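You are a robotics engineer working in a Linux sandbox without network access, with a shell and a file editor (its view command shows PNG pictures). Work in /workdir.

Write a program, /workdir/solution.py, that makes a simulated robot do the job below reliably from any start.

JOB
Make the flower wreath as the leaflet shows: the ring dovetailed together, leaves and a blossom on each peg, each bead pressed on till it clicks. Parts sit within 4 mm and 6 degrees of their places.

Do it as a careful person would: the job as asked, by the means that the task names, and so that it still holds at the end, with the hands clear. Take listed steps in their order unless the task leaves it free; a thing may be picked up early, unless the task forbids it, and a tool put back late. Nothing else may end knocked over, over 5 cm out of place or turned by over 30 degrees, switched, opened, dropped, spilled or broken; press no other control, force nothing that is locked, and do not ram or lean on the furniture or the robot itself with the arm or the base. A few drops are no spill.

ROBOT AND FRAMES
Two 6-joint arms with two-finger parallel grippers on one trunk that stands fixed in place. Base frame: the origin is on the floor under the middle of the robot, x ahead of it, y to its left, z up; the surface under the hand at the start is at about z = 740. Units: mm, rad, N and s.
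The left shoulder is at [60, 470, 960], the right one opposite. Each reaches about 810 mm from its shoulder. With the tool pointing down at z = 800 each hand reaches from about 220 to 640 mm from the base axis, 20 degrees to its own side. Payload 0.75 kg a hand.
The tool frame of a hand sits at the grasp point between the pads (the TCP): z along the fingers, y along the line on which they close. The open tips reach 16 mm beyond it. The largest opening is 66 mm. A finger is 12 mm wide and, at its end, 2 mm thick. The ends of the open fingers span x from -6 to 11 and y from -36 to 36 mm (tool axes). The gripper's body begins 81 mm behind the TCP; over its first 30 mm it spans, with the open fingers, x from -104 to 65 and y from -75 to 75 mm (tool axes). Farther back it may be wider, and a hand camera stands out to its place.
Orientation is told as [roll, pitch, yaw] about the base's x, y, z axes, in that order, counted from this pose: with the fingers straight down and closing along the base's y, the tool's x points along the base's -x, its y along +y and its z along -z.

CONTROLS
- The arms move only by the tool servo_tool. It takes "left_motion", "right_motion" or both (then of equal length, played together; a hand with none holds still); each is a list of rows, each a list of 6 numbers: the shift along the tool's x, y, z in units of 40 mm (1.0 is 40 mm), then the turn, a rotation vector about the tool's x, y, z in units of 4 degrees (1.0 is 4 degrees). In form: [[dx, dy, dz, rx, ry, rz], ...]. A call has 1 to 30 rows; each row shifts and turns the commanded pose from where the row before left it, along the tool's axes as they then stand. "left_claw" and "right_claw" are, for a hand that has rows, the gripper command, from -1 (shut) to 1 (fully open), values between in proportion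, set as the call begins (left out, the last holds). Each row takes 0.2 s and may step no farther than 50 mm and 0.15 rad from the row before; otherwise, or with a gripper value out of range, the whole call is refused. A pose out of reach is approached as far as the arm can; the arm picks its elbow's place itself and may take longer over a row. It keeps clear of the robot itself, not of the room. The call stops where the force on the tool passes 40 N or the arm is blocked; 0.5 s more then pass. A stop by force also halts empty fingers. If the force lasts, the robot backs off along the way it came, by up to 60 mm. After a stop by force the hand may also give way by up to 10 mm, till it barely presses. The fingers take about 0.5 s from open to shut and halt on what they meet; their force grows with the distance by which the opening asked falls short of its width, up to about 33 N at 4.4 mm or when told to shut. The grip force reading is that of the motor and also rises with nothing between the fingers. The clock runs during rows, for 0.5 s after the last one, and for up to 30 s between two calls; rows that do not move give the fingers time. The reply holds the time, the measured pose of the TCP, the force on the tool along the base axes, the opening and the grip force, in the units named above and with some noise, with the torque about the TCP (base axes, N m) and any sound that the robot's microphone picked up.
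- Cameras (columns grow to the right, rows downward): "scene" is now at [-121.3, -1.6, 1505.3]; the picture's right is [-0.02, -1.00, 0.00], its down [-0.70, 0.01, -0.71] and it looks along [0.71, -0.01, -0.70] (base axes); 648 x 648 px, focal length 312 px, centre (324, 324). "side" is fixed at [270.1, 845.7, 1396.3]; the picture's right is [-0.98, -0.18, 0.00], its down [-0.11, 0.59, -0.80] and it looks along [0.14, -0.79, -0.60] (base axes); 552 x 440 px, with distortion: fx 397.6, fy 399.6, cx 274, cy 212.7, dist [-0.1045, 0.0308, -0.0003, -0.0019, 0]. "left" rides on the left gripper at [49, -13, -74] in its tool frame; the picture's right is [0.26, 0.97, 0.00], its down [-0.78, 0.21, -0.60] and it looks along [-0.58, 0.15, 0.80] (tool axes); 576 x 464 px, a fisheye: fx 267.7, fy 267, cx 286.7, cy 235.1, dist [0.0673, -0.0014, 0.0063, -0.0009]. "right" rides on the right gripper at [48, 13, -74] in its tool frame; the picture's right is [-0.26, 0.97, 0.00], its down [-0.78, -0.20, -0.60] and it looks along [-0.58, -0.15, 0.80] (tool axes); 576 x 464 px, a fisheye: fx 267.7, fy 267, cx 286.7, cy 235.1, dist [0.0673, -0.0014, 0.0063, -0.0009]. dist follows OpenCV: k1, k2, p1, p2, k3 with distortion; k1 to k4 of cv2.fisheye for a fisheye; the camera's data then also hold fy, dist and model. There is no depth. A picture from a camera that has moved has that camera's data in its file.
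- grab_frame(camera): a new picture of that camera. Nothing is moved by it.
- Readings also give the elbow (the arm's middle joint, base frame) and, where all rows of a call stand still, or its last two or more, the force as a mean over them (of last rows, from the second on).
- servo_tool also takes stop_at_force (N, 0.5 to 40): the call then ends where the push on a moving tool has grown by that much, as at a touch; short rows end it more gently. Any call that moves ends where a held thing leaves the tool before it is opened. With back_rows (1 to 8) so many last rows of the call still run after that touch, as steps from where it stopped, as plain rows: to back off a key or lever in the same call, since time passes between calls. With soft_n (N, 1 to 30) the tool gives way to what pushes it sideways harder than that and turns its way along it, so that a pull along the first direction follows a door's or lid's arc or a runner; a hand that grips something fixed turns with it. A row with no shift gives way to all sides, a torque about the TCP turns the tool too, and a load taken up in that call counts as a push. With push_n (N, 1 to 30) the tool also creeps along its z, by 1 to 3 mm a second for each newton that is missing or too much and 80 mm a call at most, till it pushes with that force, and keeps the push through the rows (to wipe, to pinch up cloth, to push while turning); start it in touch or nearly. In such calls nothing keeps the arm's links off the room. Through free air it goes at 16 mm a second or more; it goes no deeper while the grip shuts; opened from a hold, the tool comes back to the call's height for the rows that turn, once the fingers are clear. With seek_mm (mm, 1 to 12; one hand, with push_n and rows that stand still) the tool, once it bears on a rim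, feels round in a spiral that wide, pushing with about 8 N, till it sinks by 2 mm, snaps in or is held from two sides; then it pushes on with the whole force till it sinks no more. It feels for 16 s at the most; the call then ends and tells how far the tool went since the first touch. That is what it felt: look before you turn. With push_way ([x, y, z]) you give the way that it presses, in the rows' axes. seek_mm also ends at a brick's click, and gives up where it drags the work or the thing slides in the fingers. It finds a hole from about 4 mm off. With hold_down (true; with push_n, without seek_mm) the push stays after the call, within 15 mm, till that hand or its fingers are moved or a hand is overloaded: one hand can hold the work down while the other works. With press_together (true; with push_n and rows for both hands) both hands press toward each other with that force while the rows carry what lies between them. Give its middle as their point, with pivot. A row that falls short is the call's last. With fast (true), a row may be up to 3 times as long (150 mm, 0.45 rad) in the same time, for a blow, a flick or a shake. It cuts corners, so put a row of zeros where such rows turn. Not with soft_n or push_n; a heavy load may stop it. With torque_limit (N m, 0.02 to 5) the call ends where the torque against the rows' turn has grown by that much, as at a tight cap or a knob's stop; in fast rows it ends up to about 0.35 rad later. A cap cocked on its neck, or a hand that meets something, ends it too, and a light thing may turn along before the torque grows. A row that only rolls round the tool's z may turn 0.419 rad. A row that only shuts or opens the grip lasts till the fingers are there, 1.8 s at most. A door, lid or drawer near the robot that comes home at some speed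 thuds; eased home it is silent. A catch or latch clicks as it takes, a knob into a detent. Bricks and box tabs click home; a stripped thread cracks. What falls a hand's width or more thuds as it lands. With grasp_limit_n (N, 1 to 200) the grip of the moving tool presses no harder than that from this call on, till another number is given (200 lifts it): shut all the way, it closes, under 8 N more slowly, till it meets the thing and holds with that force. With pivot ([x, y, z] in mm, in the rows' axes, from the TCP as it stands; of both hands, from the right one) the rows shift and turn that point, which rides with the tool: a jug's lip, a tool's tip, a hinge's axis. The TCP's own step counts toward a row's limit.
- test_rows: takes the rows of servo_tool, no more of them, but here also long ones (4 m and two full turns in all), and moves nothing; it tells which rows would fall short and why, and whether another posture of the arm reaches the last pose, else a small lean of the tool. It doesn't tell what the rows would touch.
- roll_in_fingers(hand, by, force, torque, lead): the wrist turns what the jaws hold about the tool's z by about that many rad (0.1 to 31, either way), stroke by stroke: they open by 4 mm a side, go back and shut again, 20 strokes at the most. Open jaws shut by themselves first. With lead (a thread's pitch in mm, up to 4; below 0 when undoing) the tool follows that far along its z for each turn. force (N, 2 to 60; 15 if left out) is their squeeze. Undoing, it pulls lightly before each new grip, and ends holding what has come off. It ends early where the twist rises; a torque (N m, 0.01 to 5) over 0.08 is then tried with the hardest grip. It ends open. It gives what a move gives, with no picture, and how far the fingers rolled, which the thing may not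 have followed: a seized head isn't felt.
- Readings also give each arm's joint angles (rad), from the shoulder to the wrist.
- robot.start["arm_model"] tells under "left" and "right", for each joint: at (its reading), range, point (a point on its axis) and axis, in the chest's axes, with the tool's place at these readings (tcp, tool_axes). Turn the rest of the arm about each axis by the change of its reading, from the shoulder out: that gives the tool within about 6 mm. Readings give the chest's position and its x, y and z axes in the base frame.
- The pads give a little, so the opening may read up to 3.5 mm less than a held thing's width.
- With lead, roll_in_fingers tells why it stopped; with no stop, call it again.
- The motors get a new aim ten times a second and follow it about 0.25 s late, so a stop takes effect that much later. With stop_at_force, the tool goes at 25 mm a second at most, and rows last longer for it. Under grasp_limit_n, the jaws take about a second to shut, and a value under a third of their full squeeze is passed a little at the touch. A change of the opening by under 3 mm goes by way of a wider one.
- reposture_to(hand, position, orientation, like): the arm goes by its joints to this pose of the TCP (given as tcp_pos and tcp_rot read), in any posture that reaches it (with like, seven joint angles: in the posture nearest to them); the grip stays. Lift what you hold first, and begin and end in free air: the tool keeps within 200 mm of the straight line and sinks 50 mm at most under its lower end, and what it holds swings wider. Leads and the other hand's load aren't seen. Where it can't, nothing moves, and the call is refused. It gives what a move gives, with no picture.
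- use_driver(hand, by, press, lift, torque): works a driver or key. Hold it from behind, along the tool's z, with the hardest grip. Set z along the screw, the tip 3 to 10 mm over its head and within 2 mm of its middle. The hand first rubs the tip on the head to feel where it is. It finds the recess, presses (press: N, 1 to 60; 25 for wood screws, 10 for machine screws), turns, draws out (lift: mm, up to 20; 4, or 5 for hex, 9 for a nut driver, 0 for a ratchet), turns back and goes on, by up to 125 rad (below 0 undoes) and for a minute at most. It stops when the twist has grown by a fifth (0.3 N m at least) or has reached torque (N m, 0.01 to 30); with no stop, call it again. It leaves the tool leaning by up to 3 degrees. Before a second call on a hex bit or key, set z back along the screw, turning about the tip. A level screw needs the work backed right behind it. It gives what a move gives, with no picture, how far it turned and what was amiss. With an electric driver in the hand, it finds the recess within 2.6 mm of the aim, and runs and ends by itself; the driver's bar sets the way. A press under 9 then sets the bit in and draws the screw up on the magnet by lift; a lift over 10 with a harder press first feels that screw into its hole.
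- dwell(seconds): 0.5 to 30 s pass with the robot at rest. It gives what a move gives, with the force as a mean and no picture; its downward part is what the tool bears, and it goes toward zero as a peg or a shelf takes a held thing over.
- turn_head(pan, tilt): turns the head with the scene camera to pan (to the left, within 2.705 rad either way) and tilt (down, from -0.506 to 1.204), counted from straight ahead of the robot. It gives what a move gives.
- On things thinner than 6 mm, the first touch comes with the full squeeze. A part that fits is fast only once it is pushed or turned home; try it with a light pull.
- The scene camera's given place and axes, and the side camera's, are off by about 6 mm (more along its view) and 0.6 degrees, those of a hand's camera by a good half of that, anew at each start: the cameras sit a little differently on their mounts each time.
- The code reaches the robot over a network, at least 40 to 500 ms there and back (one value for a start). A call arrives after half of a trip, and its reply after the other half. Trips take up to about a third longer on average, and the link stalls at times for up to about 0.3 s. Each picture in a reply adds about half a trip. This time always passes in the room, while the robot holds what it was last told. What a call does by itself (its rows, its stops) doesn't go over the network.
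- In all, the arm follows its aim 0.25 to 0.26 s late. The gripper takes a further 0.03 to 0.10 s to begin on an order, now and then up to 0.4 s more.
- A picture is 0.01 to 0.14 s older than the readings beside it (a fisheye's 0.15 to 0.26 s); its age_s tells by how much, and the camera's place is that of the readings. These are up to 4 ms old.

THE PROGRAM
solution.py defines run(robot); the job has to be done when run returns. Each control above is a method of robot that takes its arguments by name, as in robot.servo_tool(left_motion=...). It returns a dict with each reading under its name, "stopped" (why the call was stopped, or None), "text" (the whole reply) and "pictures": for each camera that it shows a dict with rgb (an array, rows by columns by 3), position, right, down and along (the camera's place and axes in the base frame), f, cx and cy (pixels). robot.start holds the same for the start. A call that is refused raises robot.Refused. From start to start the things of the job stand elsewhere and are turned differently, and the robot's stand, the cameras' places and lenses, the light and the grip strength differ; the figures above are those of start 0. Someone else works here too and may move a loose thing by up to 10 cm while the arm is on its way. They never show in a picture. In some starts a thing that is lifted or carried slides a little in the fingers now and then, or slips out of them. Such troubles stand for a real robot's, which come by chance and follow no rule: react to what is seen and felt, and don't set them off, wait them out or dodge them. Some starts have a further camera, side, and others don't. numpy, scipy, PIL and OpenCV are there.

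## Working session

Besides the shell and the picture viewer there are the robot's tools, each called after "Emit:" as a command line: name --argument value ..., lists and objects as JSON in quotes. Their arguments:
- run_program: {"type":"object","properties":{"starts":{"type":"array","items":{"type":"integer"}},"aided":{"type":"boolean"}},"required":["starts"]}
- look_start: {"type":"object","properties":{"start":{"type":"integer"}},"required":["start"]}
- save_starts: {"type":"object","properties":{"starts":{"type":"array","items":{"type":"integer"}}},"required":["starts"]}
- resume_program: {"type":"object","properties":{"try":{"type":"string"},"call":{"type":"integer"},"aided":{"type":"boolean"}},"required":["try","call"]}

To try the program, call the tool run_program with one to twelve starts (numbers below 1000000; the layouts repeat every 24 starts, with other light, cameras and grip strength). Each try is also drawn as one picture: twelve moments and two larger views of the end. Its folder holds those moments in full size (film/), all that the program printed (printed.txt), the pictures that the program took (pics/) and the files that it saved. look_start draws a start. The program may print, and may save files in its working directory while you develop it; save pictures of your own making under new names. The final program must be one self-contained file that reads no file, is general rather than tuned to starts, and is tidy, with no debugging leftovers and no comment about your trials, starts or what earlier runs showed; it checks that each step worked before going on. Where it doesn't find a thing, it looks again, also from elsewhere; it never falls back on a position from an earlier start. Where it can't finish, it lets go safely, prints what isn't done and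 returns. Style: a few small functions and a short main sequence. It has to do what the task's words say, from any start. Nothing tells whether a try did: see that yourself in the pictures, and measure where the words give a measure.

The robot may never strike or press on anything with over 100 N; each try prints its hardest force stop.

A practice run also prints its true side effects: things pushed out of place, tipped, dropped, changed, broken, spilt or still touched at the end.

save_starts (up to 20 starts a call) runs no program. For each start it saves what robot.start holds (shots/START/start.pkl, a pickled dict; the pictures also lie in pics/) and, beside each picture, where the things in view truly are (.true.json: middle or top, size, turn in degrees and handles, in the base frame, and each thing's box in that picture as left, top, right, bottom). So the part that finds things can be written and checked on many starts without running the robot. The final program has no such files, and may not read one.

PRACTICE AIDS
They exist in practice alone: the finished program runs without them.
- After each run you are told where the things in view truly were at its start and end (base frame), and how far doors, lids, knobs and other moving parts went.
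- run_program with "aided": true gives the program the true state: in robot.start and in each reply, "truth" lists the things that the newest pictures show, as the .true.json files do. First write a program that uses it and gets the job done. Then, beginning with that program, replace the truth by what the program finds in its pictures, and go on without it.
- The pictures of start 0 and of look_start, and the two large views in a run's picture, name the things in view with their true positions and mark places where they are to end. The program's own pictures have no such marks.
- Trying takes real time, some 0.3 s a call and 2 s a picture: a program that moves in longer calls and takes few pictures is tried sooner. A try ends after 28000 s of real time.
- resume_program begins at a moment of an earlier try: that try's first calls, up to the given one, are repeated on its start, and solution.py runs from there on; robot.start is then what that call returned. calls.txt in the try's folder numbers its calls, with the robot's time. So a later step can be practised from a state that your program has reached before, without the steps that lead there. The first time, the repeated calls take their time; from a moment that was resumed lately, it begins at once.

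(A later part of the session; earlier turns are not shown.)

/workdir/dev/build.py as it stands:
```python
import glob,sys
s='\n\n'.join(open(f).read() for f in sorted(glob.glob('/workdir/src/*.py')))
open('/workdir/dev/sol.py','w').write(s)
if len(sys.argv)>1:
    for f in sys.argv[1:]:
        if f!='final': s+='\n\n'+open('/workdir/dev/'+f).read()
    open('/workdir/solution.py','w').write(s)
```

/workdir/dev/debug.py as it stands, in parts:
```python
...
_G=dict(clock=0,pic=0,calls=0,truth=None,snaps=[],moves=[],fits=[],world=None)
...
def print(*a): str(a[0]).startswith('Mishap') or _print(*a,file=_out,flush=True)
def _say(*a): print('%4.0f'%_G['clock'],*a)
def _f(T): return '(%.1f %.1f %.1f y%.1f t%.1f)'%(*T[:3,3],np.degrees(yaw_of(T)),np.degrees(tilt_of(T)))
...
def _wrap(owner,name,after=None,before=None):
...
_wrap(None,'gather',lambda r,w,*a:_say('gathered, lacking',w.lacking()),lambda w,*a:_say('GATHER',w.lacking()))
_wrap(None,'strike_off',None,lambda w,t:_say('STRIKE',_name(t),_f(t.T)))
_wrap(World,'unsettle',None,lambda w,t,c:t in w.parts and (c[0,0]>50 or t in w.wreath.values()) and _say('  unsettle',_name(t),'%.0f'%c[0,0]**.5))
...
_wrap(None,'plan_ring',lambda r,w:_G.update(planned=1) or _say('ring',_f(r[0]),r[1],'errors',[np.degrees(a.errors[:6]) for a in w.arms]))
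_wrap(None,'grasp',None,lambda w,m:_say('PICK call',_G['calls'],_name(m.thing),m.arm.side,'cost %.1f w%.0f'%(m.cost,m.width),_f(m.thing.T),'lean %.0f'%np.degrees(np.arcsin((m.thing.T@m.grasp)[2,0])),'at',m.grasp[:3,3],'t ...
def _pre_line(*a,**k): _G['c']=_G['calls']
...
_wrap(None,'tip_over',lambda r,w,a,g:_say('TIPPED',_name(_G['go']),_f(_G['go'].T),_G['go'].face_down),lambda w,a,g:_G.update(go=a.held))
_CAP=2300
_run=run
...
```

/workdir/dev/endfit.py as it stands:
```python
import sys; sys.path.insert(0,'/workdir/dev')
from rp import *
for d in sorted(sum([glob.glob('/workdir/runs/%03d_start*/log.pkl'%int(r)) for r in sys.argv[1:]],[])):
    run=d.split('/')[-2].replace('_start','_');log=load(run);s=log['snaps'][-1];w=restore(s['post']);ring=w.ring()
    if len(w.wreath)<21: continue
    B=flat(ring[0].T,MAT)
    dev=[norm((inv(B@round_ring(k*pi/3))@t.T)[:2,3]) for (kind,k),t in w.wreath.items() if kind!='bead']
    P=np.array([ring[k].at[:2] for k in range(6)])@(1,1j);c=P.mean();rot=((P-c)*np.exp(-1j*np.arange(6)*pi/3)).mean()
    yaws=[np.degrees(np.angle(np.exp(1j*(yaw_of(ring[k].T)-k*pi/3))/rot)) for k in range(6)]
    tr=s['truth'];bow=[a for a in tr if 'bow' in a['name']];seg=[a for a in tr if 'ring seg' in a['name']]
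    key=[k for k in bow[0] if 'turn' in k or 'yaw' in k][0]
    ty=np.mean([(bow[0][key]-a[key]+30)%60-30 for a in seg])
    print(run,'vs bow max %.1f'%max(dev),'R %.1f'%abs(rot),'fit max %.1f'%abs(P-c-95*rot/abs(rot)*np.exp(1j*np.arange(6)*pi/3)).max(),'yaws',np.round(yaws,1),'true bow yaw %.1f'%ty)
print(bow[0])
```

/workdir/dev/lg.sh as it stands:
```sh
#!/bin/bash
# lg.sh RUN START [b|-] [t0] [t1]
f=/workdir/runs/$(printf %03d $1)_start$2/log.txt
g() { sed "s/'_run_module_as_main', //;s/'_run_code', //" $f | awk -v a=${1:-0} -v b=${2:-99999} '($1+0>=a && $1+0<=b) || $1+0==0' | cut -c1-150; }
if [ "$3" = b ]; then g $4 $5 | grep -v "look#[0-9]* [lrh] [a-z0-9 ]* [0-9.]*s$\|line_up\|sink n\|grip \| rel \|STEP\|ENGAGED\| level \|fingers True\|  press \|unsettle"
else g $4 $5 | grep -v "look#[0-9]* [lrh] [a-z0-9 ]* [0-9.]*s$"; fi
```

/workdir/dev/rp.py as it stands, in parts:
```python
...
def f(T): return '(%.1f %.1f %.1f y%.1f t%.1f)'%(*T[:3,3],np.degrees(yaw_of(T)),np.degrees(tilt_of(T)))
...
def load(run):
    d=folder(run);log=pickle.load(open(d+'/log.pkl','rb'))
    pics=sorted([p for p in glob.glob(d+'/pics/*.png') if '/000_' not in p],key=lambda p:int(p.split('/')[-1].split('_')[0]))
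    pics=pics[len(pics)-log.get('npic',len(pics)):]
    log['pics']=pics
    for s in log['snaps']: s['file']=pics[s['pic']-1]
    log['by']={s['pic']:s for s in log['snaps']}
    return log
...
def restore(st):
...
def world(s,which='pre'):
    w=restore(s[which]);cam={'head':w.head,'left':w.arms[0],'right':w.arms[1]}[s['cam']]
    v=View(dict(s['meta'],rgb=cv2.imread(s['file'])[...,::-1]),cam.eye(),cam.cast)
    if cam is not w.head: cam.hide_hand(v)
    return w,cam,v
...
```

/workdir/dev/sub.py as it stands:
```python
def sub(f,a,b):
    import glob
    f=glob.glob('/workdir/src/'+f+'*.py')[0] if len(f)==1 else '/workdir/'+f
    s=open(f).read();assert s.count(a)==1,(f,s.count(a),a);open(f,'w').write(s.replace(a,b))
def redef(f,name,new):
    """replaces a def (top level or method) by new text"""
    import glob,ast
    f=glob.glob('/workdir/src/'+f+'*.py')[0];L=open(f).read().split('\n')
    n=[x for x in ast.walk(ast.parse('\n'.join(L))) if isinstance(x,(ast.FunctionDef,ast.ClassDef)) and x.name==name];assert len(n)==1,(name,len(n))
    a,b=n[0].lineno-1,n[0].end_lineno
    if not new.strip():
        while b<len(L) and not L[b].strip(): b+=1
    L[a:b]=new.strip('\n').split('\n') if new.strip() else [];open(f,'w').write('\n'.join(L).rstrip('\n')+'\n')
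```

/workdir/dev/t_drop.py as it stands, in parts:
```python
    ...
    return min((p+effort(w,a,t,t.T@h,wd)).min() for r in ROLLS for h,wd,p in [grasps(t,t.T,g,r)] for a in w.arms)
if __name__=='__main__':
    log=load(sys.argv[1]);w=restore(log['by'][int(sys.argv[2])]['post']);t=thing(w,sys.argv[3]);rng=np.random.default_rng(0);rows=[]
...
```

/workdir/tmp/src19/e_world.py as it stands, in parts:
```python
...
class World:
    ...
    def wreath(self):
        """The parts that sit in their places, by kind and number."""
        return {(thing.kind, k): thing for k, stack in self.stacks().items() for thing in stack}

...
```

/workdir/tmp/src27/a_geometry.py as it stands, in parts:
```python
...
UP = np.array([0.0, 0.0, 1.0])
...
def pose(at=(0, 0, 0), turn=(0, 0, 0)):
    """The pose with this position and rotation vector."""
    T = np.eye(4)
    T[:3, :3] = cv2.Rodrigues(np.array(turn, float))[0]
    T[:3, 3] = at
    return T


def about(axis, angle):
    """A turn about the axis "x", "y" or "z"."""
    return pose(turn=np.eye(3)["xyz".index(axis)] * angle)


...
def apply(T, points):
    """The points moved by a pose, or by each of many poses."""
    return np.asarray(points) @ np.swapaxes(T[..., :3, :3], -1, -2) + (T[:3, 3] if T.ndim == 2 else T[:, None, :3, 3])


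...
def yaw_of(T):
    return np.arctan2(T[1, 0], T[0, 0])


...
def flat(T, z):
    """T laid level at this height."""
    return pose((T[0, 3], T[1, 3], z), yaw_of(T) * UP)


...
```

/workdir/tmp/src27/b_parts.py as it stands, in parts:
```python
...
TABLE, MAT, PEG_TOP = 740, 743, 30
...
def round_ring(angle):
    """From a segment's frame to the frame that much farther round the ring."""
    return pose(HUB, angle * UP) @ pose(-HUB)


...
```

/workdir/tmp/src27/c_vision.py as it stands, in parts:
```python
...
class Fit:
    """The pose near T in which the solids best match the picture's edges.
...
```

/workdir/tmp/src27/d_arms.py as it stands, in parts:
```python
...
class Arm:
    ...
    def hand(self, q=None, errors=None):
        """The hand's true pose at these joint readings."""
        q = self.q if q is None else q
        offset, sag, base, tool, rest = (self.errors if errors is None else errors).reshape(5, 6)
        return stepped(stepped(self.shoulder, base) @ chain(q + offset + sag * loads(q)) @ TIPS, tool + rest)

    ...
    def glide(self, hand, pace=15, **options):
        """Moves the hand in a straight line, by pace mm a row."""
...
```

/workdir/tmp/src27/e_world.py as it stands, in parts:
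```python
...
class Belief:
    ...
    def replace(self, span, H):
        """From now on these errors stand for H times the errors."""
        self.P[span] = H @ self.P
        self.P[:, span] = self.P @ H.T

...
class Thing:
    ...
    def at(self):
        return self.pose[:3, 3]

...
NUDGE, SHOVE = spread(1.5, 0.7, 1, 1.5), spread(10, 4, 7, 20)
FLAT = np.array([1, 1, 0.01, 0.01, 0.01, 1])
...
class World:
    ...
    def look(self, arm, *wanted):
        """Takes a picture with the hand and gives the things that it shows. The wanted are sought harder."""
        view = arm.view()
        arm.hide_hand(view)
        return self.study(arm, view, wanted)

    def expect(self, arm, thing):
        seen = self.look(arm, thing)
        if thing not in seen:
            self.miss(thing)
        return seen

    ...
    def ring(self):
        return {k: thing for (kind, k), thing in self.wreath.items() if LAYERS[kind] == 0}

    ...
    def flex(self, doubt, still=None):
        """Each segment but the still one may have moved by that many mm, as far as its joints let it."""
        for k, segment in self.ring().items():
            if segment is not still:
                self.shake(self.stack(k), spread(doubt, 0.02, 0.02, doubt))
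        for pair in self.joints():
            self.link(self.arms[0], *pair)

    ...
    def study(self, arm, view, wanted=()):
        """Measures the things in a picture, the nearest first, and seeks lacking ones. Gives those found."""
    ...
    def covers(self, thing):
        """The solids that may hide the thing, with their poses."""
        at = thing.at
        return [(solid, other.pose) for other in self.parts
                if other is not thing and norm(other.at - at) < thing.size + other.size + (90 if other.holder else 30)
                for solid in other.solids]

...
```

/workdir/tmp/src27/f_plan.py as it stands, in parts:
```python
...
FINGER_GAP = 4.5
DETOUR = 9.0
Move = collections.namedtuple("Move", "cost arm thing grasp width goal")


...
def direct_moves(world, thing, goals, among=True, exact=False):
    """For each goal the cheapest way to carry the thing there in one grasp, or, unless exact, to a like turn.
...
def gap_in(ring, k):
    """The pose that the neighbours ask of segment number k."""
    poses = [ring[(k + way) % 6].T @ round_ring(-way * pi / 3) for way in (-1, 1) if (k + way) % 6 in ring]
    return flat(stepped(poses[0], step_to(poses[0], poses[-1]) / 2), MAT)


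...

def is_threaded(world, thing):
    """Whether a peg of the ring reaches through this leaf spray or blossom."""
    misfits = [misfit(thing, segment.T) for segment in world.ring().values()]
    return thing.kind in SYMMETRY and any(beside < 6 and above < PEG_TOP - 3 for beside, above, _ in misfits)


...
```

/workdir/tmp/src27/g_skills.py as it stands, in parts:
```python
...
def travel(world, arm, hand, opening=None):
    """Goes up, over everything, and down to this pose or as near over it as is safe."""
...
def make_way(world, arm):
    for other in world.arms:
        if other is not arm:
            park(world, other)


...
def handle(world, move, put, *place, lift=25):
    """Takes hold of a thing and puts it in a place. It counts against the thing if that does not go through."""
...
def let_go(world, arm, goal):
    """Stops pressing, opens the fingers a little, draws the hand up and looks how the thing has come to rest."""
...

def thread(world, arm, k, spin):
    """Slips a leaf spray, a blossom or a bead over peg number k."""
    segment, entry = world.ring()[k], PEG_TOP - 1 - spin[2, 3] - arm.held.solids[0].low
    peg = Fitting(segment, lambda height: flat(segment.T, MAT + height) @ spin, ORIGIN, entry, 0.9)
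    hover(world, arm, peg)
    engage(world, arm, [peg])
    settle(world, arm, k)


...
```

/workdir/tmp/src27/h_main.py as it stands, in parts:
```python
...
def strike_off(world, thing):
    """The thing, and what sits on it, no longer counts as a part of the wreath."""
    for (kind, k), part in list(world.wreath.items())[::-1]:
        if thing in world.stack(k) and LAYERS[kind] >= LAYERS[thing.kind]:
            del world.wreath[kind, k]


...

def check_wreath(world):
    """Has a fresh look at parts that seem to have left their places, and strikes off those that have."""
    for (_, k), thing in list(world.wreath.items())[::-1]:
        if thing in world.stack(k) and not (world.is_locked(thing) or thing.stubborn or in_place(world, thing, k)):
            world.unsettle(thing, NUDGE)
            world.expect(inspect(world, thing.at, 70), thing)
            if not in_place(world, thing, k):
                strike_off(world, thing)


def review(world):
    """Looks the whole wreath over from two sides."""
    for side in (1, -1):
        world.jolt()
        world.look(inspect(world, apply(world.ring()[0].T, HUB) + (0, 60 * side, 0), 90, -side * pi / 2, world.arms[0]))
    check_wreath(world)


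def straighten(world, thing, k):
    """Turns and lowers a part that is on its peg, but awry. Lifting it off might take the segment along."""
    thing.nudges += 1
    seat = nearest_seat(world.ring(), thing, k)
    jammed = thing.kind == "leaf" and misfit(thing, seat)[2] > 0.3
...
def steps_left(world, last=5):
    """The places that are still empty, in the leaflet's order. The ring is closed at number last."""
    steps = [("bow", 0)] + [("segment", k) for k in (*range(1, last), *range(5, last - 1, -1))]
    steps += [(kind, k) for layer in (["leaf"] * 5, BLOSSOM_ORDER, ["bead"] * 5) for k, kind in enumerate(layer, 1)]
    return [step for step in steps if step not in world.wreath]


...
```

View /workdir/tmp/m.png

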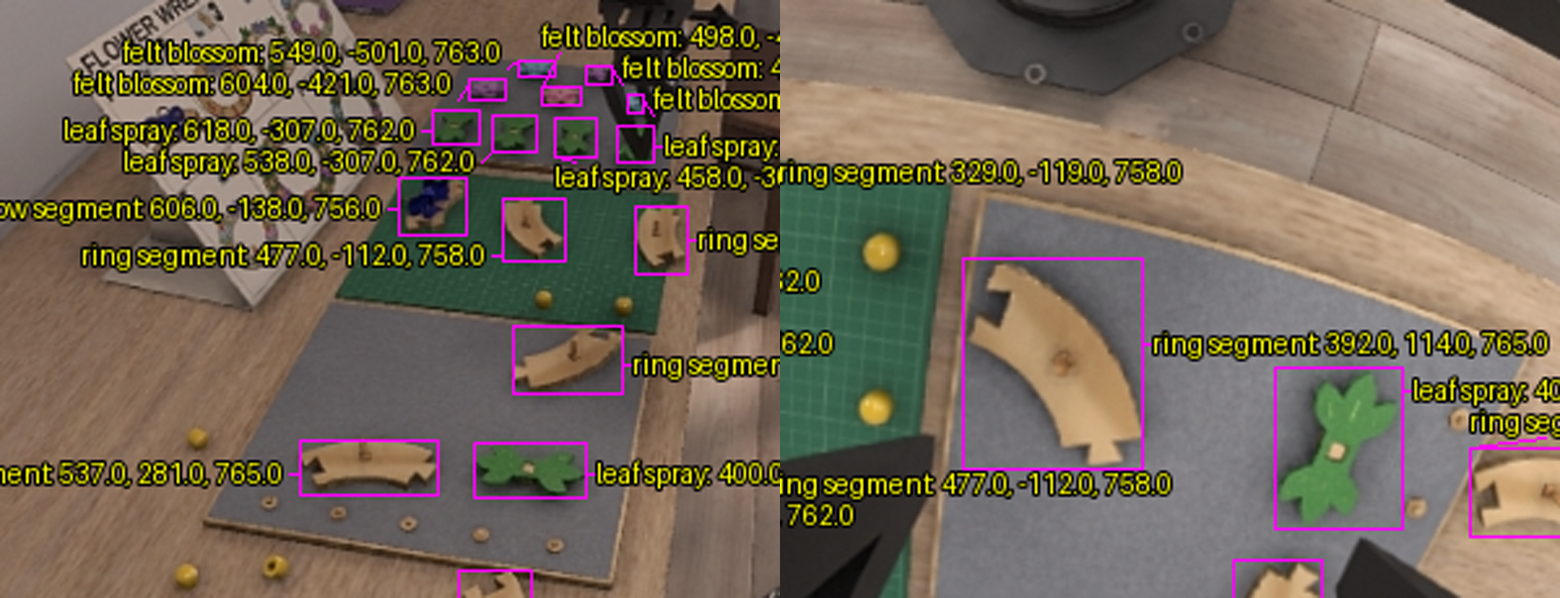

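```bash
cd /workdir && cat > dev/t3.py <<'E'
import sys; sys.path.insert(0,'/workdir/dev')
from rp import *
for run in ['25_45','25_47','27_87','27_88','27_82','25_43','27_91']:
    log=load(run);out=[];n0=0
    for s in log['snaps']:
        n=len(s['post']['extra']['wreath'])
        if n>=6 and n!=n0:
            w=restore(s['post']);ring=w.ring();tr=s['truth'];bow=[a for a in tr if 'bow' in a['name']];seg=[a for a in tr if 'ring seg' in a['name']]
            if not bow or len(seg)<5: continue
            out.append('%.1f/%.1f'%(np.mean([(bow[0]['yaw']-a['yaw']+30)%60-30 for a in seg]),np.degrees(apply(inv(ring[0].T),ring[3].at)[1]/190)))
        n0=n
    print(run,*out)
E
python3 dev/t3.py; grep -h "ring (" runs/027_start8[278]/log.txt | cut -c1-70; grep -h -A12 "PICK.* bo0" runs/027_start8[78]/log.txt | grep -v look | cut -c1-150
```

```text
25_45 0.2/-0.1 0.2/-0.1 0.0/-0.2 0.0/-0.1 0.2/-0.3 0.2/-0.0 0.0/0.3 0.2/0.3 0.2/0.1 0.4/-0.0 2.2/0.3 2.2/2.1 1.8/2.0 1.2/1.3 1.6/1.2 1.6/1.8
25_47 -0.8/-1.0 -0.6/-0.8 -0.8/-0.9 -0.8/-0.9 -0.8/-1.0 -0.8/-1.0 -1.0/-1.1 -1.0/-1.1 -0.2/-0.7 0.0/-0.3 -0.2/-0.0 0.6/1.0 0.6/1.0 0.6/1.0 2.2/1.2 1.8/0.6
27_87 -0.6/0.1 -0.4/0.2 -0.8/-0.4 -0.4/-0.3 0.8/0.0 0.8/0.1 0.8/0.6 0.6/0.5 0.6/0.7 0.6/0.7 0.6/0.6 0.4/0.9 0.6/0.8 0.6/0.8 1.8/1.0 1.8/1.4
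27_88 0.0/0.4 0.0/-0.1 0.2/-0.0 0.0/0.1 -0.2/-0.4 -0.2/-0.8 -0.2/-0.6 -0.8/-0.2 -0.6/-0.4 0.4/-0.3 1.0/0.6 1.2/1.1 1.2/1.4 1.2/1.1 1.4/1.1 1.6/1.6
27_82 0.0/-0.5 -0.2/-0.2 -0.2/-0.3 -0.2/-0.3 -0.2/-0.3 -0.2/-0.3 -0.6/-0.5 0.2/-0.4 0.2/-0.6 0.2/-0.7 -0.8/-0.9 0.0/-0.5 -0.2/-0.7 -0.4/-0.9 -0.6/-0.7 -1.4/-1.3 -1.4/-1.2 0.2/0.4 0.2/0.3 1.2/0.8 1.0/0.1
25_43 0.8/1.1 0.8/0.9 0.4/0.8 0.6/0.5 0.6/0.3 0.4/0.4 0.2/0.6 0.2/0.9 0.0/1.0 0.2/0.7 1.0/0.6 0.0/0.7 0.0/0.6 -0.4/0.4 -0.2/0.2 1.0/0.1
27_91 0.0/0.4 0.0/0.3 0.0/0.5 0.0/0.6 -0.2/-0.2 -1.0/-0.4 -1.2/-0.8 -1.4/-1.0 -1.4/-1.2 -1.4/-1.6 -1.6/-1.5 -1.6/-0.9 -1.2/-1.0 -1.4/-1.4 -1.6/-1.4 0.4/-0.9
 124 ring (493.9 -81.5 743.0 y-60.0 t0.0) 3 errors [array([-0.1,  0.7,
 166 ring (536.7 -96.4 743.0 y-10.0 t0.0) 3 errors [array([-0.3, -0.4,
 107 ring (555.5 51.5 743.0 y30.0 t0.0) 2 errors [array([ 0.1, -0.3,  
 166 PICK call 51 bo0 right cost 3.9 w42 (504.8 10.0 743.2 y-91.2 t0.9) lean 38 at [-2.1 19.8  4.5] to (536.7 -96.4 743.0 y-10.0 t0.0)
 194  line_up n 2 off 0.49 2.4 [0. 0.]
 196  sink n 1 off 0.35 -0.5
 198  grip 0.0 -> 40.4
 221  line_up n 2 off 0.56 1.2 [0. 0.]
 222  sink n 1 off 0.23 0.5
 225  grip 52.0 -> 51.6
 228  level bo0 -0.2 t0.4
 228 PUT bo0 (536.8 -96.1 743.0 y-10.5 t0.0)
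--
 156 PICK call 70 bo0 left cost 3.4 w42 (462.5 -35.5 743.2 y22.3 t0.5) lean -22 at [-2.1 19.8  3.9] to (555.5 51.5 743.0 y30.0 t0.0)
 169  line_up n 3 off 0.49 1.0 [-0.  -0.1]
 172  sink n 2 off 1.78 -2.3
 173  grip 0.0 -> 42.0
 180  line_up n 1 off 1.01 -0.1 [0. 0.]
 181  sink n 1 off 1.02 0.2
 184  grip 52.0 -> 51.7
 187  level bo0 -0.2 t0.4
 187 PUT bo0 (556.9 49.4 743.0 y30.3 t0.0)
```

```bash
cd /workdir && cat > dev/t3.py <<'E'
import sys; sys.path.insert(0,'/workdir/dev')
from rp import *
def true_skew(tr):
    bow=[a for a in tr if 'bow' in a['name']];seg=[a for a in tr if 'ring seg' in a['name']]
    if not bow or len(seg)<5: return np.nan
    y0=bow[0]['yaw']+90;P=np.array([a['centre'][:2] for a in tr if 'leaf' in a['name'] or 'bloss' in a['name']])@(1,1j)
    if len(P)<10: return np.nan
    c=P.mean()+19*np.exp(1j*radians(y0));K=np.round((np.angle(P-c)-radians(y0))/(pi/3));Q=95*np.exp(1j*(K*pi/3+radians(y0)))
    return -np.degrees(np.angle(((P-P.mean())*np.conj(Q-Q.mean())).sum()))
def est(w):
    ring=w.ring();y0=yaw_of(ring[0].T);P=np.array([ring[k].at[:2] for k in range(1,6)])@(1,1j);Q=95*np.exp(1j*(np.arange(1,6)*pi/3+y0))
    return -np.degrees(np.angle(((P-P.mean())*np.conj(Q-Q.mean())).sum()))
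if __name__=='__main__':
  R=[]
  for d in sorted(glob.glob('/workdir/runs/02[57]_start*/log.pkl')):
    run=d.split('/')[-2].replace('_start','_');log=load(run);n=log['snaps'][-1]['pic']
    if len(log['snaps'][-1]['post']['extra']['wreath'])<21: continue
    row=[true_skew(log['snaps'][-1]['truth']),est(restore(log['snaps'][-1]['post']))];txt=[]
    for m in(n-1,n):
        w,c,v=world(log['by'][m]);w.flex(1.5);seen=w.study(c,v);row.append(est(w));b=w.ring()[0];F=Fit(v,b.solids,b.T,NUDGE*FLAT/20,w.covers(b))
        txt.append('%s h%d d%.0f'%(b in seen,F.hits,norm(b.at-v.T[:3,3])))
    R.append(row);print(run,n,np.round(row,1),*txt)
  R=np.array(R);print(np.nanmean(R-R[:,:1],0),np.nanstd(R-R[:,:1],0))
E
python3 dev/t3.py
```

```text
025_37 172 [0.1 0.3 0.4 0.3] True h10 d200 True h59 d199
025_38 165 [ 0.2  0.1 -0.4  0.4] True h83 d255 True h19 d199
025_39 164 [-0.2  0.4  0.4  0.4] True h88 d252 False h0 d200
025_40 199 [-0.6 -0.4 -0.2 -0.5] True h44 d203 True h67 d200
025_41 184 [0.7 0.4 0.3 0.3] True h73 d193 True h68 d191
025_42 178 [0.5 0.3 0.3 0.3] True h83 d247 False h0 d198
025_43 181 [ 0.4 -0.3 -0.1 -0.4] True h79 d243 False h0 d193
025_44 194 [-0.4  0.4  0.2  0.4] True h30 d225 False h8 d190
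025_45 159 [1.3 1.  1.3 1. ] True h66 d204 True h56 d234
025_46 175 [0.9 0.1 0.3 0.1] True h83 d248 True h83 d200
025_47 190 [1.2 0.9 1.  1.1] True h86 d258 True h36 d205
027_73 175 [0.  0.4 0.4 0.3] True h32 d201 True h42 d195
027_75 172 [0.7 0.4 0.4 0.4] True h64 d199 True h52 d191
027_82 177 [ 0.7 -0.1  0.  -0.1] True h67 d273 True h78 d201
027_84 170 [0.5 0.3 0.3 0.3] True h84 d186 True h76 d200
027_85 162 [-0.6 -0.2 -0.1 -0.3] True h70 d196 True h62 d198
027_86 167 [0.4 1.  0.9 1. ] True h83 d245 False h0 d190
027_87 166 [1.2 1.  1.  1.2] True h84 d253 False h0 d199
027_88 179 [1.2 1.4 1.6 1.4] True h53 d210 False h11 d187
027_89 167 [-0.3  0.5  0.5  0.4] True h82 d268 True h86 d197
027_90 182 [0.3 0.1 0.2 0.1] True h81 d245 False h0 d194
027_91 182 [ 0.2 -0.4 -0.3 -0.3] True h83 d246 False h0 d195
027_92 182 [-0.  -0.2 -0.3 -0.3] True h25 d209 True h22 d190
[ 0.   -0.04 -0.01 -0.03] [0.   0.47 0.44 0.46]
```

```bash
cd /workdir && cat > dev/e1.py <<'E'
from sub import *
sub('f','''def is_threaded(''','''def skew_of(world, bow):
    """How far the bow should turn so that the pegs lie nearest to the places that it gives them."""
    places, pegs = np.array([(round_ring(k * pi / 3)[:3, 3], apply(inv(flat(bow.pose, MAT)), segment.at))
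                             for k, segment in world.ring().items()]).transpose(1, 0, 2)
    return np.cross(places, pegs)[:, 2].sum() / (places ** 2).sum()


def is_threaded(''')
sub('g','''def thread(world''','''def swivel(world, arm):
    """Turns the held bow within the play of its joints, into line with the rest of the ring."""
    bow = arm.held
    for _ in range(4):
        world.flex(1)
        world.expect(arm, bow)
        skew = skew_of(world, bow)
        if abs(skew) < SKEW / 2:
            break
        arm.glide(pose(bow.at, np.clip(skew, -0.04, 0.04) * UP) @ pose(-bow.at) @ arm.hand(), free=False)
    let_go(world, arm, gap_in(world.ring(), 0))


def thread(world''')
sub('f','''DETOUR = 9.0
''','''DETOUR = 9.0
SKEW = 0.008
''')
sub('h','''    check_wreath(world)


def straighten(''','''    check_wreath(world)
    if not steps_left(world):
        true_up(world)


def true_up(world):
    """The work on the pegs pushes the ring about. If the bow has come to lie askew in it, it is turned back."""
    bow = world.ring()[0]
    move = direct_moves(world, bow, [bow.T])[0]
    if move.cost > 30 or bow.stubborn:
        return
    make_way(world, move.arm)
    travel(world, move.arm, bow.T @ move.grasp, 66)
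    world.flex(1.5)
    world.expect(move.arm, bow)
    if abs(skew_of(world, bow)) > SKEW:
        bow.nudges += 1
        strike_off(world, bow)
        handle(world, move, swivel, lift=0)


def straighten(''')
sub('dev/debug.py','''_CAP=2300''','''def _true_skew():
    tr=_G['truth'] or [];bow=[a for a in tr if 'bow' in a['name']];P=np.array([a['centre'][:2] for a in tr if 'leaf' in a['name'] or 'bloss' in a['name']]).reshape(-1,2)@(1,1j)
    if not bow or len(P)<4: return np.nan
    y0=radians(bow[0]['yaw']+90);c=np.dot(bow[0]['centre'][:2],(1,1j))-100*np.exp(1j*y0);K=np.round((np.angle(P-c)-y0)/(pi/3));Q=95*np.exp(1j*(K*pi/3+y0))
    return np.degrees(np.angle(((P-P.mean())*np.conj(Q-Q.mean())).sum()))
_wrap(None,'skew_of',lambda r,w,b:_say('SKEW %.2f true %.2f'%(np.degrees(r),_true_skew()),'held'*bool(b.holder),_f(b.pose)))
_CAP=2600''')
sub('dev/debug.py',"lambda w,t:_say('STRIKE'","lambda w,t:t in w.wreath.values() and _say('STRIKE'")
E
python3 dev/e1.py && python3 dev/build.py debug.py; cat > dev/t4.py <<'E'
import sys; sys.path.insert(0,'/workdir/dev')
from rp import *
for d in sorted(glob.glob('/workdir/runs/02[57]_start*/log.pkl')):
    run=d.split('/')[-2].replace('_start','_');log=load(run);w=restore(log['snaps'][-1]['post']);b=w.ring()[0];m=direct_moves(w,b,[b.T])[0]
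    print(run,'%.2f'%np.degrees(skew_of(w,b)),'cost %.1f'%m.cost,m.arm.side,f(b.T),'lean %.0f'%np.degrees(np.arcsin((b.T@m.grasp)[2,0])),apply(inv(m.grasp),(0,0,0)).round())
E
python3 dev/t4.py; python3 dev/fake.py 0 >/dev/null 2>tmp/err; tail -3 tmp/err; tail -12 log.txt | cut -c1-150
```

```text
025_36 -1.15 cost 1.1 right (366.1 -85.7 742.9 y-109.0 t0.4) lean 11 [-20.   2.  -0.]
025_37 -0.42 cost 3.9 left (495.3 77.6 742.9 y53.6 t0.8) lean -11 [-19.  -2.   7.]
025_38 -0.12 cost 3.2 right (552.9 -101.0 742.7 y-9.6 t0.7) lean -22 [-17.   2.  11.]
025_39 -0.07 cost 3.1 right (550.7 -87.7 743.0 y-8.0 t1.0) lean -22 [-17.   2.  11.]
025_40 0.45 cost 4.4 left (538.2 87.2 742.9 y51.4 t0.7) lean 30 [-19.   2.  -6.]
025_41 -0.36 cost 4.0 left (507.6 82.7 742.8 y54.4 t0.6) lean -11 [-19.  -2.   7.]
025_42 -0.60 cost 15.9 right (596.9 -30.5 742.8 y2.9 t1.0) lean -33 [-28.   7.  23.]
025_43 -0.01 cost 14.8 right (603.4 -26.4 743.0 y1.7 t0.9) lean -33 [-28.   7.  23.]
025_44 -0.39 cost 6.7 left (541.4 18.7 742.7 y9.9 t0.6) lean 37 [13.  2. 15.]
025_45 -1.29 cost 3.1 left (457.6 130.2 742.8 y51.3 t0.5) lean 0 [-20.  -2.   3.]
025_46 -0.22 cost 1.2 right (443.6 -168.2 742.7 y-59.8 t0.4) lean -0 [-20.   2.   3.]
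025_47 -1.35 cost 2.1 right (531.9 -131.6 742.8 y-29.6 t0.6) lean -11 [-19.   2.   7.]
027_73 -0.14 cost 2.3 left (516.6 114.9 742.8 y40.2 t0.6) lean 21 [-20.   2.  -3.]
027_75 -0.39 cost 4.4 left (512.7 76.2 742.8 y50.4 t0.6) lean -11 [-19.  -2.   7.]
027_82 -0.10 cost 2.3 right (508.0 -82.8 743.0 y-58.0 t0.4) lean -11 [-19.   2.   7.]
027_84 -0.22 cost 1.1 left (352.0 83.3 742.9 y122.4 t0.3) lean 11 [-20.   2.  -0.]
027_85 0.20 cost 3.9 left (500.4 78.9 742.9 y50.6 t0.6) lean -11 [-19.  -2.   7.]
027_86 -0.86 cost 3.2 right (547.9 -98.7 742.6 y-8.3 t0.8) lean -22 [-17.   2.  11.]
027_87 -1.36 cost 3.0 right (547.1 -97.5 742.7 y-9.8 t0.8) lean -22 [-17.   2.  11.]
027_88 -1.46 cost 5.4 left (566.8 58.1 742.9 y33.2 t0.7) lean 30 [-19.   2.  -6.]
027_89 -0.36 cost 2.3 right (498.0 -83.6 742.8 y-59.7 t0.5) lean -11 [-19.   2.   7.]
027_90 -0.22 cost 10.5 right (599.2 -28.9 742.7 y-0.3 t0.8) lean 37 [13. -2. 15.]
027_91 0.68 cost 12.0 right (601.9 -36.0 742.7 y-1.0 t1.0) lean 37 [13. -2. 15.]
027_92 0.54 cost 3.2 left (523.9 54.3 742.8 y31.1 t1.1) lean 30 [-19.   2.  -6.]
1178  sink n 1 off 0.19 0.3
1178 PRESS call 796 (491.9 -169.9 770.3 y-150.1 t0.0)
1179 TEXT heard: snap
1179   press [-2.6 -2.1 -5.9] [-0.6 -0.4 -0.1] F [0, 0, 0] w 14
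1179 PRESSED True (489.4 -171.9 764.4 y-150.1 t0.7)
1181  grip 26.0 -> 26.0
1184 PUT be1 (489.5 -171.8 764.4 y-150.1 t0.7) 5[2.9 0.6 -5.6|0.1 -0.7 -0.0]
1230 SKEW 0.02 true nan  (539.2 -87.7 743.0 y-0.1 t0.0)
Not done: the blue at place 1, counted round the ring from the bow.
Not done: the purple at place 2, counted round the ring from the bow.
1241 FINAL bl1 0.0 3.3 0; pu2 0.0 3.1 0; pi3 0.0 2.9 0; pu4 0.0 2.8 0; bl5 0.0 2.5 0;
1241 END calls 824 pics 184 cpu 45
```

```bash
cd /workdir && cat > dev/e1.py <<'E'
from sub import *
sub('g','        world.expect(arm, bow)\n','        world.look(arm, bow)\n')
sub('h','    world.expect(move.arm, bow)\n','    world.look(move.arm, bow)\n')
E
python3 dev/e1.py; cat > dev/skew.py <<'E'
_skew=skew_of
def skew_of(w,b):
    r=_skew(w,b)
    if 'bias' not in _G: _G['bias']=0 if abs(r)>SKEW else .02*np.sign(r);_say('BIAS',_G['bias'])
    return r+_G['bias']
_wrap(None,'swivel',lambda *a:_G.update(bias=0))
E
python3 dev/build.py debug.py skew.py; python3 dev/fake.py 0 >/dev/null 2>tmp/err; tail -3 tmp/err; grep -A40 BIAS log.txt | grep -v "look#" | cut -c1-150
```

```text
1230 BIAS 0.02
1230 STRIKE bo0 (539.2 -87.7 743.0 y-0.1 t0.0)
1230 PICK call 818 bo0 right cost 3.3 w42 (539.2 -87.7 743.0 y-0.1 t0.0) lean -22 at [ -2.1 -19.8   3.9] to (539.2 -87.7 743.0 y-0.1 t0.0)
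1237  line_up n 2 off 0.25 1.2 [0. 0.]
1238  sink n 1 off 0.24 -0.1
1239  grip 0.0 -> 40.0
1239 SKEW 0.02 true nan held (539.2 -87.7 743.0 y-0.1 t0.0)
1241 SKEW -1.14 true nan held (539.2 -87.7 743.1 y1.0 t0.0)
1243  grip 52.0 -> 52.0
1246  level bo0 0.1 t0.0
1246 PUT bo0 (539.3 -87.7 743.0 y1.0 t0.0)
1246 STEP bow 0
1291 SKEW -0.93 true nan  (539.3 -87.6 743.0 y0.9 t0.0)
1291 STRIKE bo0 (539.3 -87.6 743.0 y0.9 t0.0)
1291 PICK call 851 bo0 right cost 5.8 w42 (539.3 -87.6 743.0 y0.9 t0.0) lean -22 at [ -2.1 -19.8   3.9] to (539.3 -87.6 743.0 y0.9 t0.0)
1298  line_up n 2 off 0.25 1.1 [0. 0.]
1299  sink n 1 off 0.24 -0.2
1300  grip 0.0 -> 40.0
1300 SKEW -0.93 true nan held (539.3 -87.6 743.0 y0.9 t0.0)
1302 SKEW -0.01 true nan held (539.3 -87.6 743.0 y-0.1 t0.0)
1304  grip 52.0 -> 52.0
1307  level bo0 -0.0 t0.0
1307 PUT bo0 (539.4 -87.6 743.0 y-0.1 t0.0)
1353 SKEW 0.01 true nan  (539.4 -87.6 743.0 y-0.1 t0.0)
Not done: the blue at place 1, counted round the ring from the bow.
Not done: the purple at place 2, counted round the ring from the bow.
1364 FINAL bl1 0.0 3.3 0; pu2 0.0 3.1 0; pi3 0.0 2.9 0; pu4 0.0 2.8 0; bl5 0.0 2.5 0;
1364 END calls 890 pics 200 cpu 48
```

```bash
cd /workdir && sh dev/lg.sh 27 82 - 1035 1075 | tail -n +3 | cut -c1-120; echo ...; sh dev/lg.sh 27 82 - 1280 1410 | tail -n +3 | grep -v "unsettle\|level"| cut -c1-135
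```

```text
1052  line_up n 3 off 0.93 0.5 [0.  0.5]
1053  sink n 1 off 0.66 0.4
1053    rel [-0.2 -0.2 6.1|-0.1 -0.2 -0.2] j3 0.96
1053  ENGAGED
1055  sink n 1 off 0.58 1.3
1055 PRESS call 621 (548.2 0.5 771.3 y-90.7 t0.2)
1056 TEXT heard: snap
1056   press [-1.   0.7 -1.9] [-0.3 -0.2  0.2] F [3.4, -3.2, 6.4] w 15.6
1056 PRESSED True (547.2 1.2 769.4 y-91.1 t0.1)
1057 TEXT heard: pop
1059 TEXT heard: snap
1059  grip 26.0 -> 26.5
1062  bead be1 True (547.2 0.7 770.0 y0.0 t0.0) -0.27
1062 PUT be1 (547.2 0.7 770.0 y0.0 t0.0) 1[0.2 -0.9 0.5|-0.0 0.3 0.4]
1062 STEP bead 2
1068  bead be0 True (304.6 354.3 747.0 y0.0 t0.0) -0.13
1068 PICK call 629 be0 left cost 2.0 w16 (304.6 354.3 747.0 y0.0 t0.0) lean 21 at [ 0.   0.  -1.6] to (499.6 83.2 770.0 
1072  bead be0 True (304.0 354.5 747.0 y0.0 t0.0) -0.13 -0.25
1074  bead be0 True (304.3 354.5 747.0 y0.0 t0.0) -0.13 -0.25 -0.27
...
1289  line_up n 1 off 0.35 2.4 [0. 0.]
1290  sink n 1 off 1.25 1.1
1290    rel [-0.3 1.1 6.5|0.4 0.1 -0.0] j3 1.04
1290  ENGAGED
1293  sink n 1 off 0.26 1.8
1293 PRESS call 759 (405.0 -82.0 771.8 y-149.8 t0.3)
1294 TEXT heard: snap
1294   press [-0.9  0.6 -2.4] [-0.2 -0.2 -0. ] F [1.4, -2.9, 7.0] w 15.1
1294 PRESSED True (404.2 -81.4 769.5 y-149.9 t0.1)
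1297  grip 26.0 -> 26.5
1300  bead be4 True (403.1 -81.3 770.1 y0.0 t0.0) -0.27
1300 PUT be4 (403.1 -81.3 770.1 y0.0 t0.0) 5[-0.2 -0.1 0.2|0.0 0.2 -0.6]
1318 STRIKE bl1 (402.6 -79.6 757.1 y-112.9 t0.1)
1318 STEP blue 5
1318 STRAIGHTEN bl1
1318 PICK call 771 bl1 right cost 2.7 w50 (402.6 -79.6 757.1 y-112.9 t0.1) lean 30 at [-1.3 -3.9  3.2] to (403.3 -80.4 757.0 y-119.7 t0
1333  line_up n 1 off 0.98 2.4 [0. 0.]
1335  sink n 1 off 0.09 0.4
1337  grip 0.0 -> 0.0
1339  grip 59.0 -> 58.9
1339 TROUBLE the grasp of the blue failed ['build', 'advance', 'straighten', 'handle', 'grasp']
1343 STRAIGHTEN bl1
1343 PICK call 784 bl1 right cost 2.4 w50 (402.2 -79.0 757.2 y-112.9 t0.1) lean 37 at [-1.  -3.2  3.7] to (402.8 -79.6 757.0 y-119.7 t0
1345 TROUBLE the blue lies otherwise than planned ['advance', 'straighten', 'handle', 'grasp', 'confirm']
1358 STRIKE le3 (410.9 -85.2 753.5 y157.2 t0.4)
1358 STEP leaf 5
1358 STRAIGHTEN le3
1358 PICK call 792 le3 right cost 5.2 w44 (410.9 -85.2 753.5 y157.2 t0.4) lean 11 at [28.3 -0.   0.5] to (411.4 -85.1 753.0 y152.1 t0.0
1367  line_up n 2 off 1.17 1.3 [0. 0.]
1370  sink n 2 off 1.38 -1.5
1371  grip 0.0 -> 42.5
1373  sink n 1 off 0.33 -0.6
1375  grip 54.5 -> 55.0
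1378 PUT le3 (411.2 -85.4 753.2 y148.2 t0.0) 5[0.5 -0.1 0.4|0.0 -0.2 -3.7]
1378 STEP blue 5
1378 STRAIGHTEN bl1
1378 PICK call 808 bl1 right cost 1.7 w50 (412.0 -85.7 756.8 y-124.2 t0.1) lean 30 at [-1.3 -3.9  3.4] to (411.7 -85.4 757.0 y-118.2 t0
1396  line_up n 2 off 0.39 1.2 [0. 0.]
1397  sink n 1 off 0.96 -0.8
1398  grip 0.0 -> 36.7
1400  sink n 1 off 0.39 -0.9
1402  grip 60.0 -> 59.8
1405 PUT bl1 (412.7 -85.9 757.1 y-118.9 t0.0) 5[0.3 -0.2 0.4|-0.2 -0.0 -1.4]
1405 STEP bead 5
```

```bash
cd /workdir && cat dev/twist.py; python3 dev/twist.py 27 | cut -c1-200; sh dev/lg.sh 27 90 b 985 1140 | tail -n +3 | cut -c1-130
```

```text
"""twist.py RUN: jumps in the twist of seated felt, with the step in which they came"""
from rp import *
for d in sorted(sum([glob.glob('/workdir/runs/%03d_start*'%int(r)) for r in sys.argv[1:]],[])):
    run=d.split('/')[-1].replace('start','');log=load(run);last={};step={};out=[]
    for l in open(d+'/log.txt'):
        a=l.split()
        if len(a)>2 and a[1]=='STEP': cur=a[2][:2]+a[3]
        if len(a)>2 and a[1]=='PICK': cur=cur[:3]+'/'+a[a.index('lean')+1]
        if len(a)>2 and a[1].startswith('look#'): step[int(a[1][5:])]=locals().get('cur')
    for s in log['snaps']:
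        w=restore(s['post'])
        for (kind,k),t in w.wreath.items():
            if kind in SYMMETRY and name(w,t) in s['seen'] and k in w.ring():
                p=2*pi/SYMMETRY[kind];y=np.degrees((yaw_of(inv(seat_of(w.ring(),kind,k))@t.T)+p/2)%p-p/2)
                if abs(y-last.get((kind,k),0))>2.2: out.append('%s%d %.1f>%.1f #%d %s;'%(kind[:2],k,last.get((kind,k),np.nan),y,s['pic'],step[s['pic']]))
                last[kind,k]=y
    print(run,*out)
027_73
027_75
027_82 bl5 0.5>6.4 #164 be5/30; le5 1.1>5.3 #168 bl5/37; bl5 6.8>2.0 #169 bl5/37; le5 5.1>-3.6 #173 bl5/30; le5 -3.5>-0.2 #175 bl5/30; bl5 2.0>-1.3 #176 be5;
027_84
027_85 pi3 0.1>-2.8 #146 be3/30;
027_86
027_87
027_88
027_89
027_90
027_91
027_92
 997 STOPPED stopped in row 11 (right hand): the held thing left the tool; the commanded pose is now the measured one
 997 TEXT stopped in row 11 (right hand): the held thing left the tool; the commanded pose is now the measured one
 997 TROUBLE the right arm stopped: stopped in row 11 (right hand): the held thing left the tool; the commanded pose is now ['thre
1004 SEEK pu1 (590.6 -148.1 801.7 y82.7 t1.6)
1020  look#108 r bl0 bo0 le0 le1 le2 le3 le4 ma0 se0 se1 se2 se3 se4 tr1 MISS pu1 0.4s
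1036  look#109 r le0 le1 ma0 pi0 se1 se3 se4 tr0 MISS pu1 0.5s
1052  look#110 r bl0 bo0 le0 le1 le2 le3 le4 ma0 se0 se1 se2 se3 se4 MISS pu1 0.4s
1052 STRIKE pu1 (590.0 -148.4 801.7 y82.7 t1.6)
1052 GATHER {'purple'}
1055 NEW pu1(655.2 -185.6 742.4 y25.3 t5.7)
1055 gathered, lacking set()
1055 PICK call 541 pu1 right cost 5.7 w50 (655.2 -185.6 742.4 y25.3 t5.7) lean 42 at [9.6 6.9 4.1] to (453.4 46.6 757.0 y47.1 t0.0
1095 PUT pu1 (454.2 47.1 757.1 y48.5 t0.0) 2[0.1 0.3 0.0|-0.0 -0.0 1.4]
1095 PICK call 567 pi0 right cost 0.8 w50 (536.4 -389.6 760.0 y65.2 t0.0) lean 11 at [-1.5  2.2 -0.8] to (405.2 -35.4 757.0 y35.1 
1139 PUT pi0 (405.6 -34.1 757.2 y35.7 t0.0) 3[0.0 0.3 0.4|0.1 0.0 0.2]
1139 PICK call 594 pu0 right cost 0.6 w50 (482.1 -464.0 760.0 y16.2 t0.0) lean 11 at [-0.1  2.7 -0.8] to (452.3 -116.5 757.0 y167.
```

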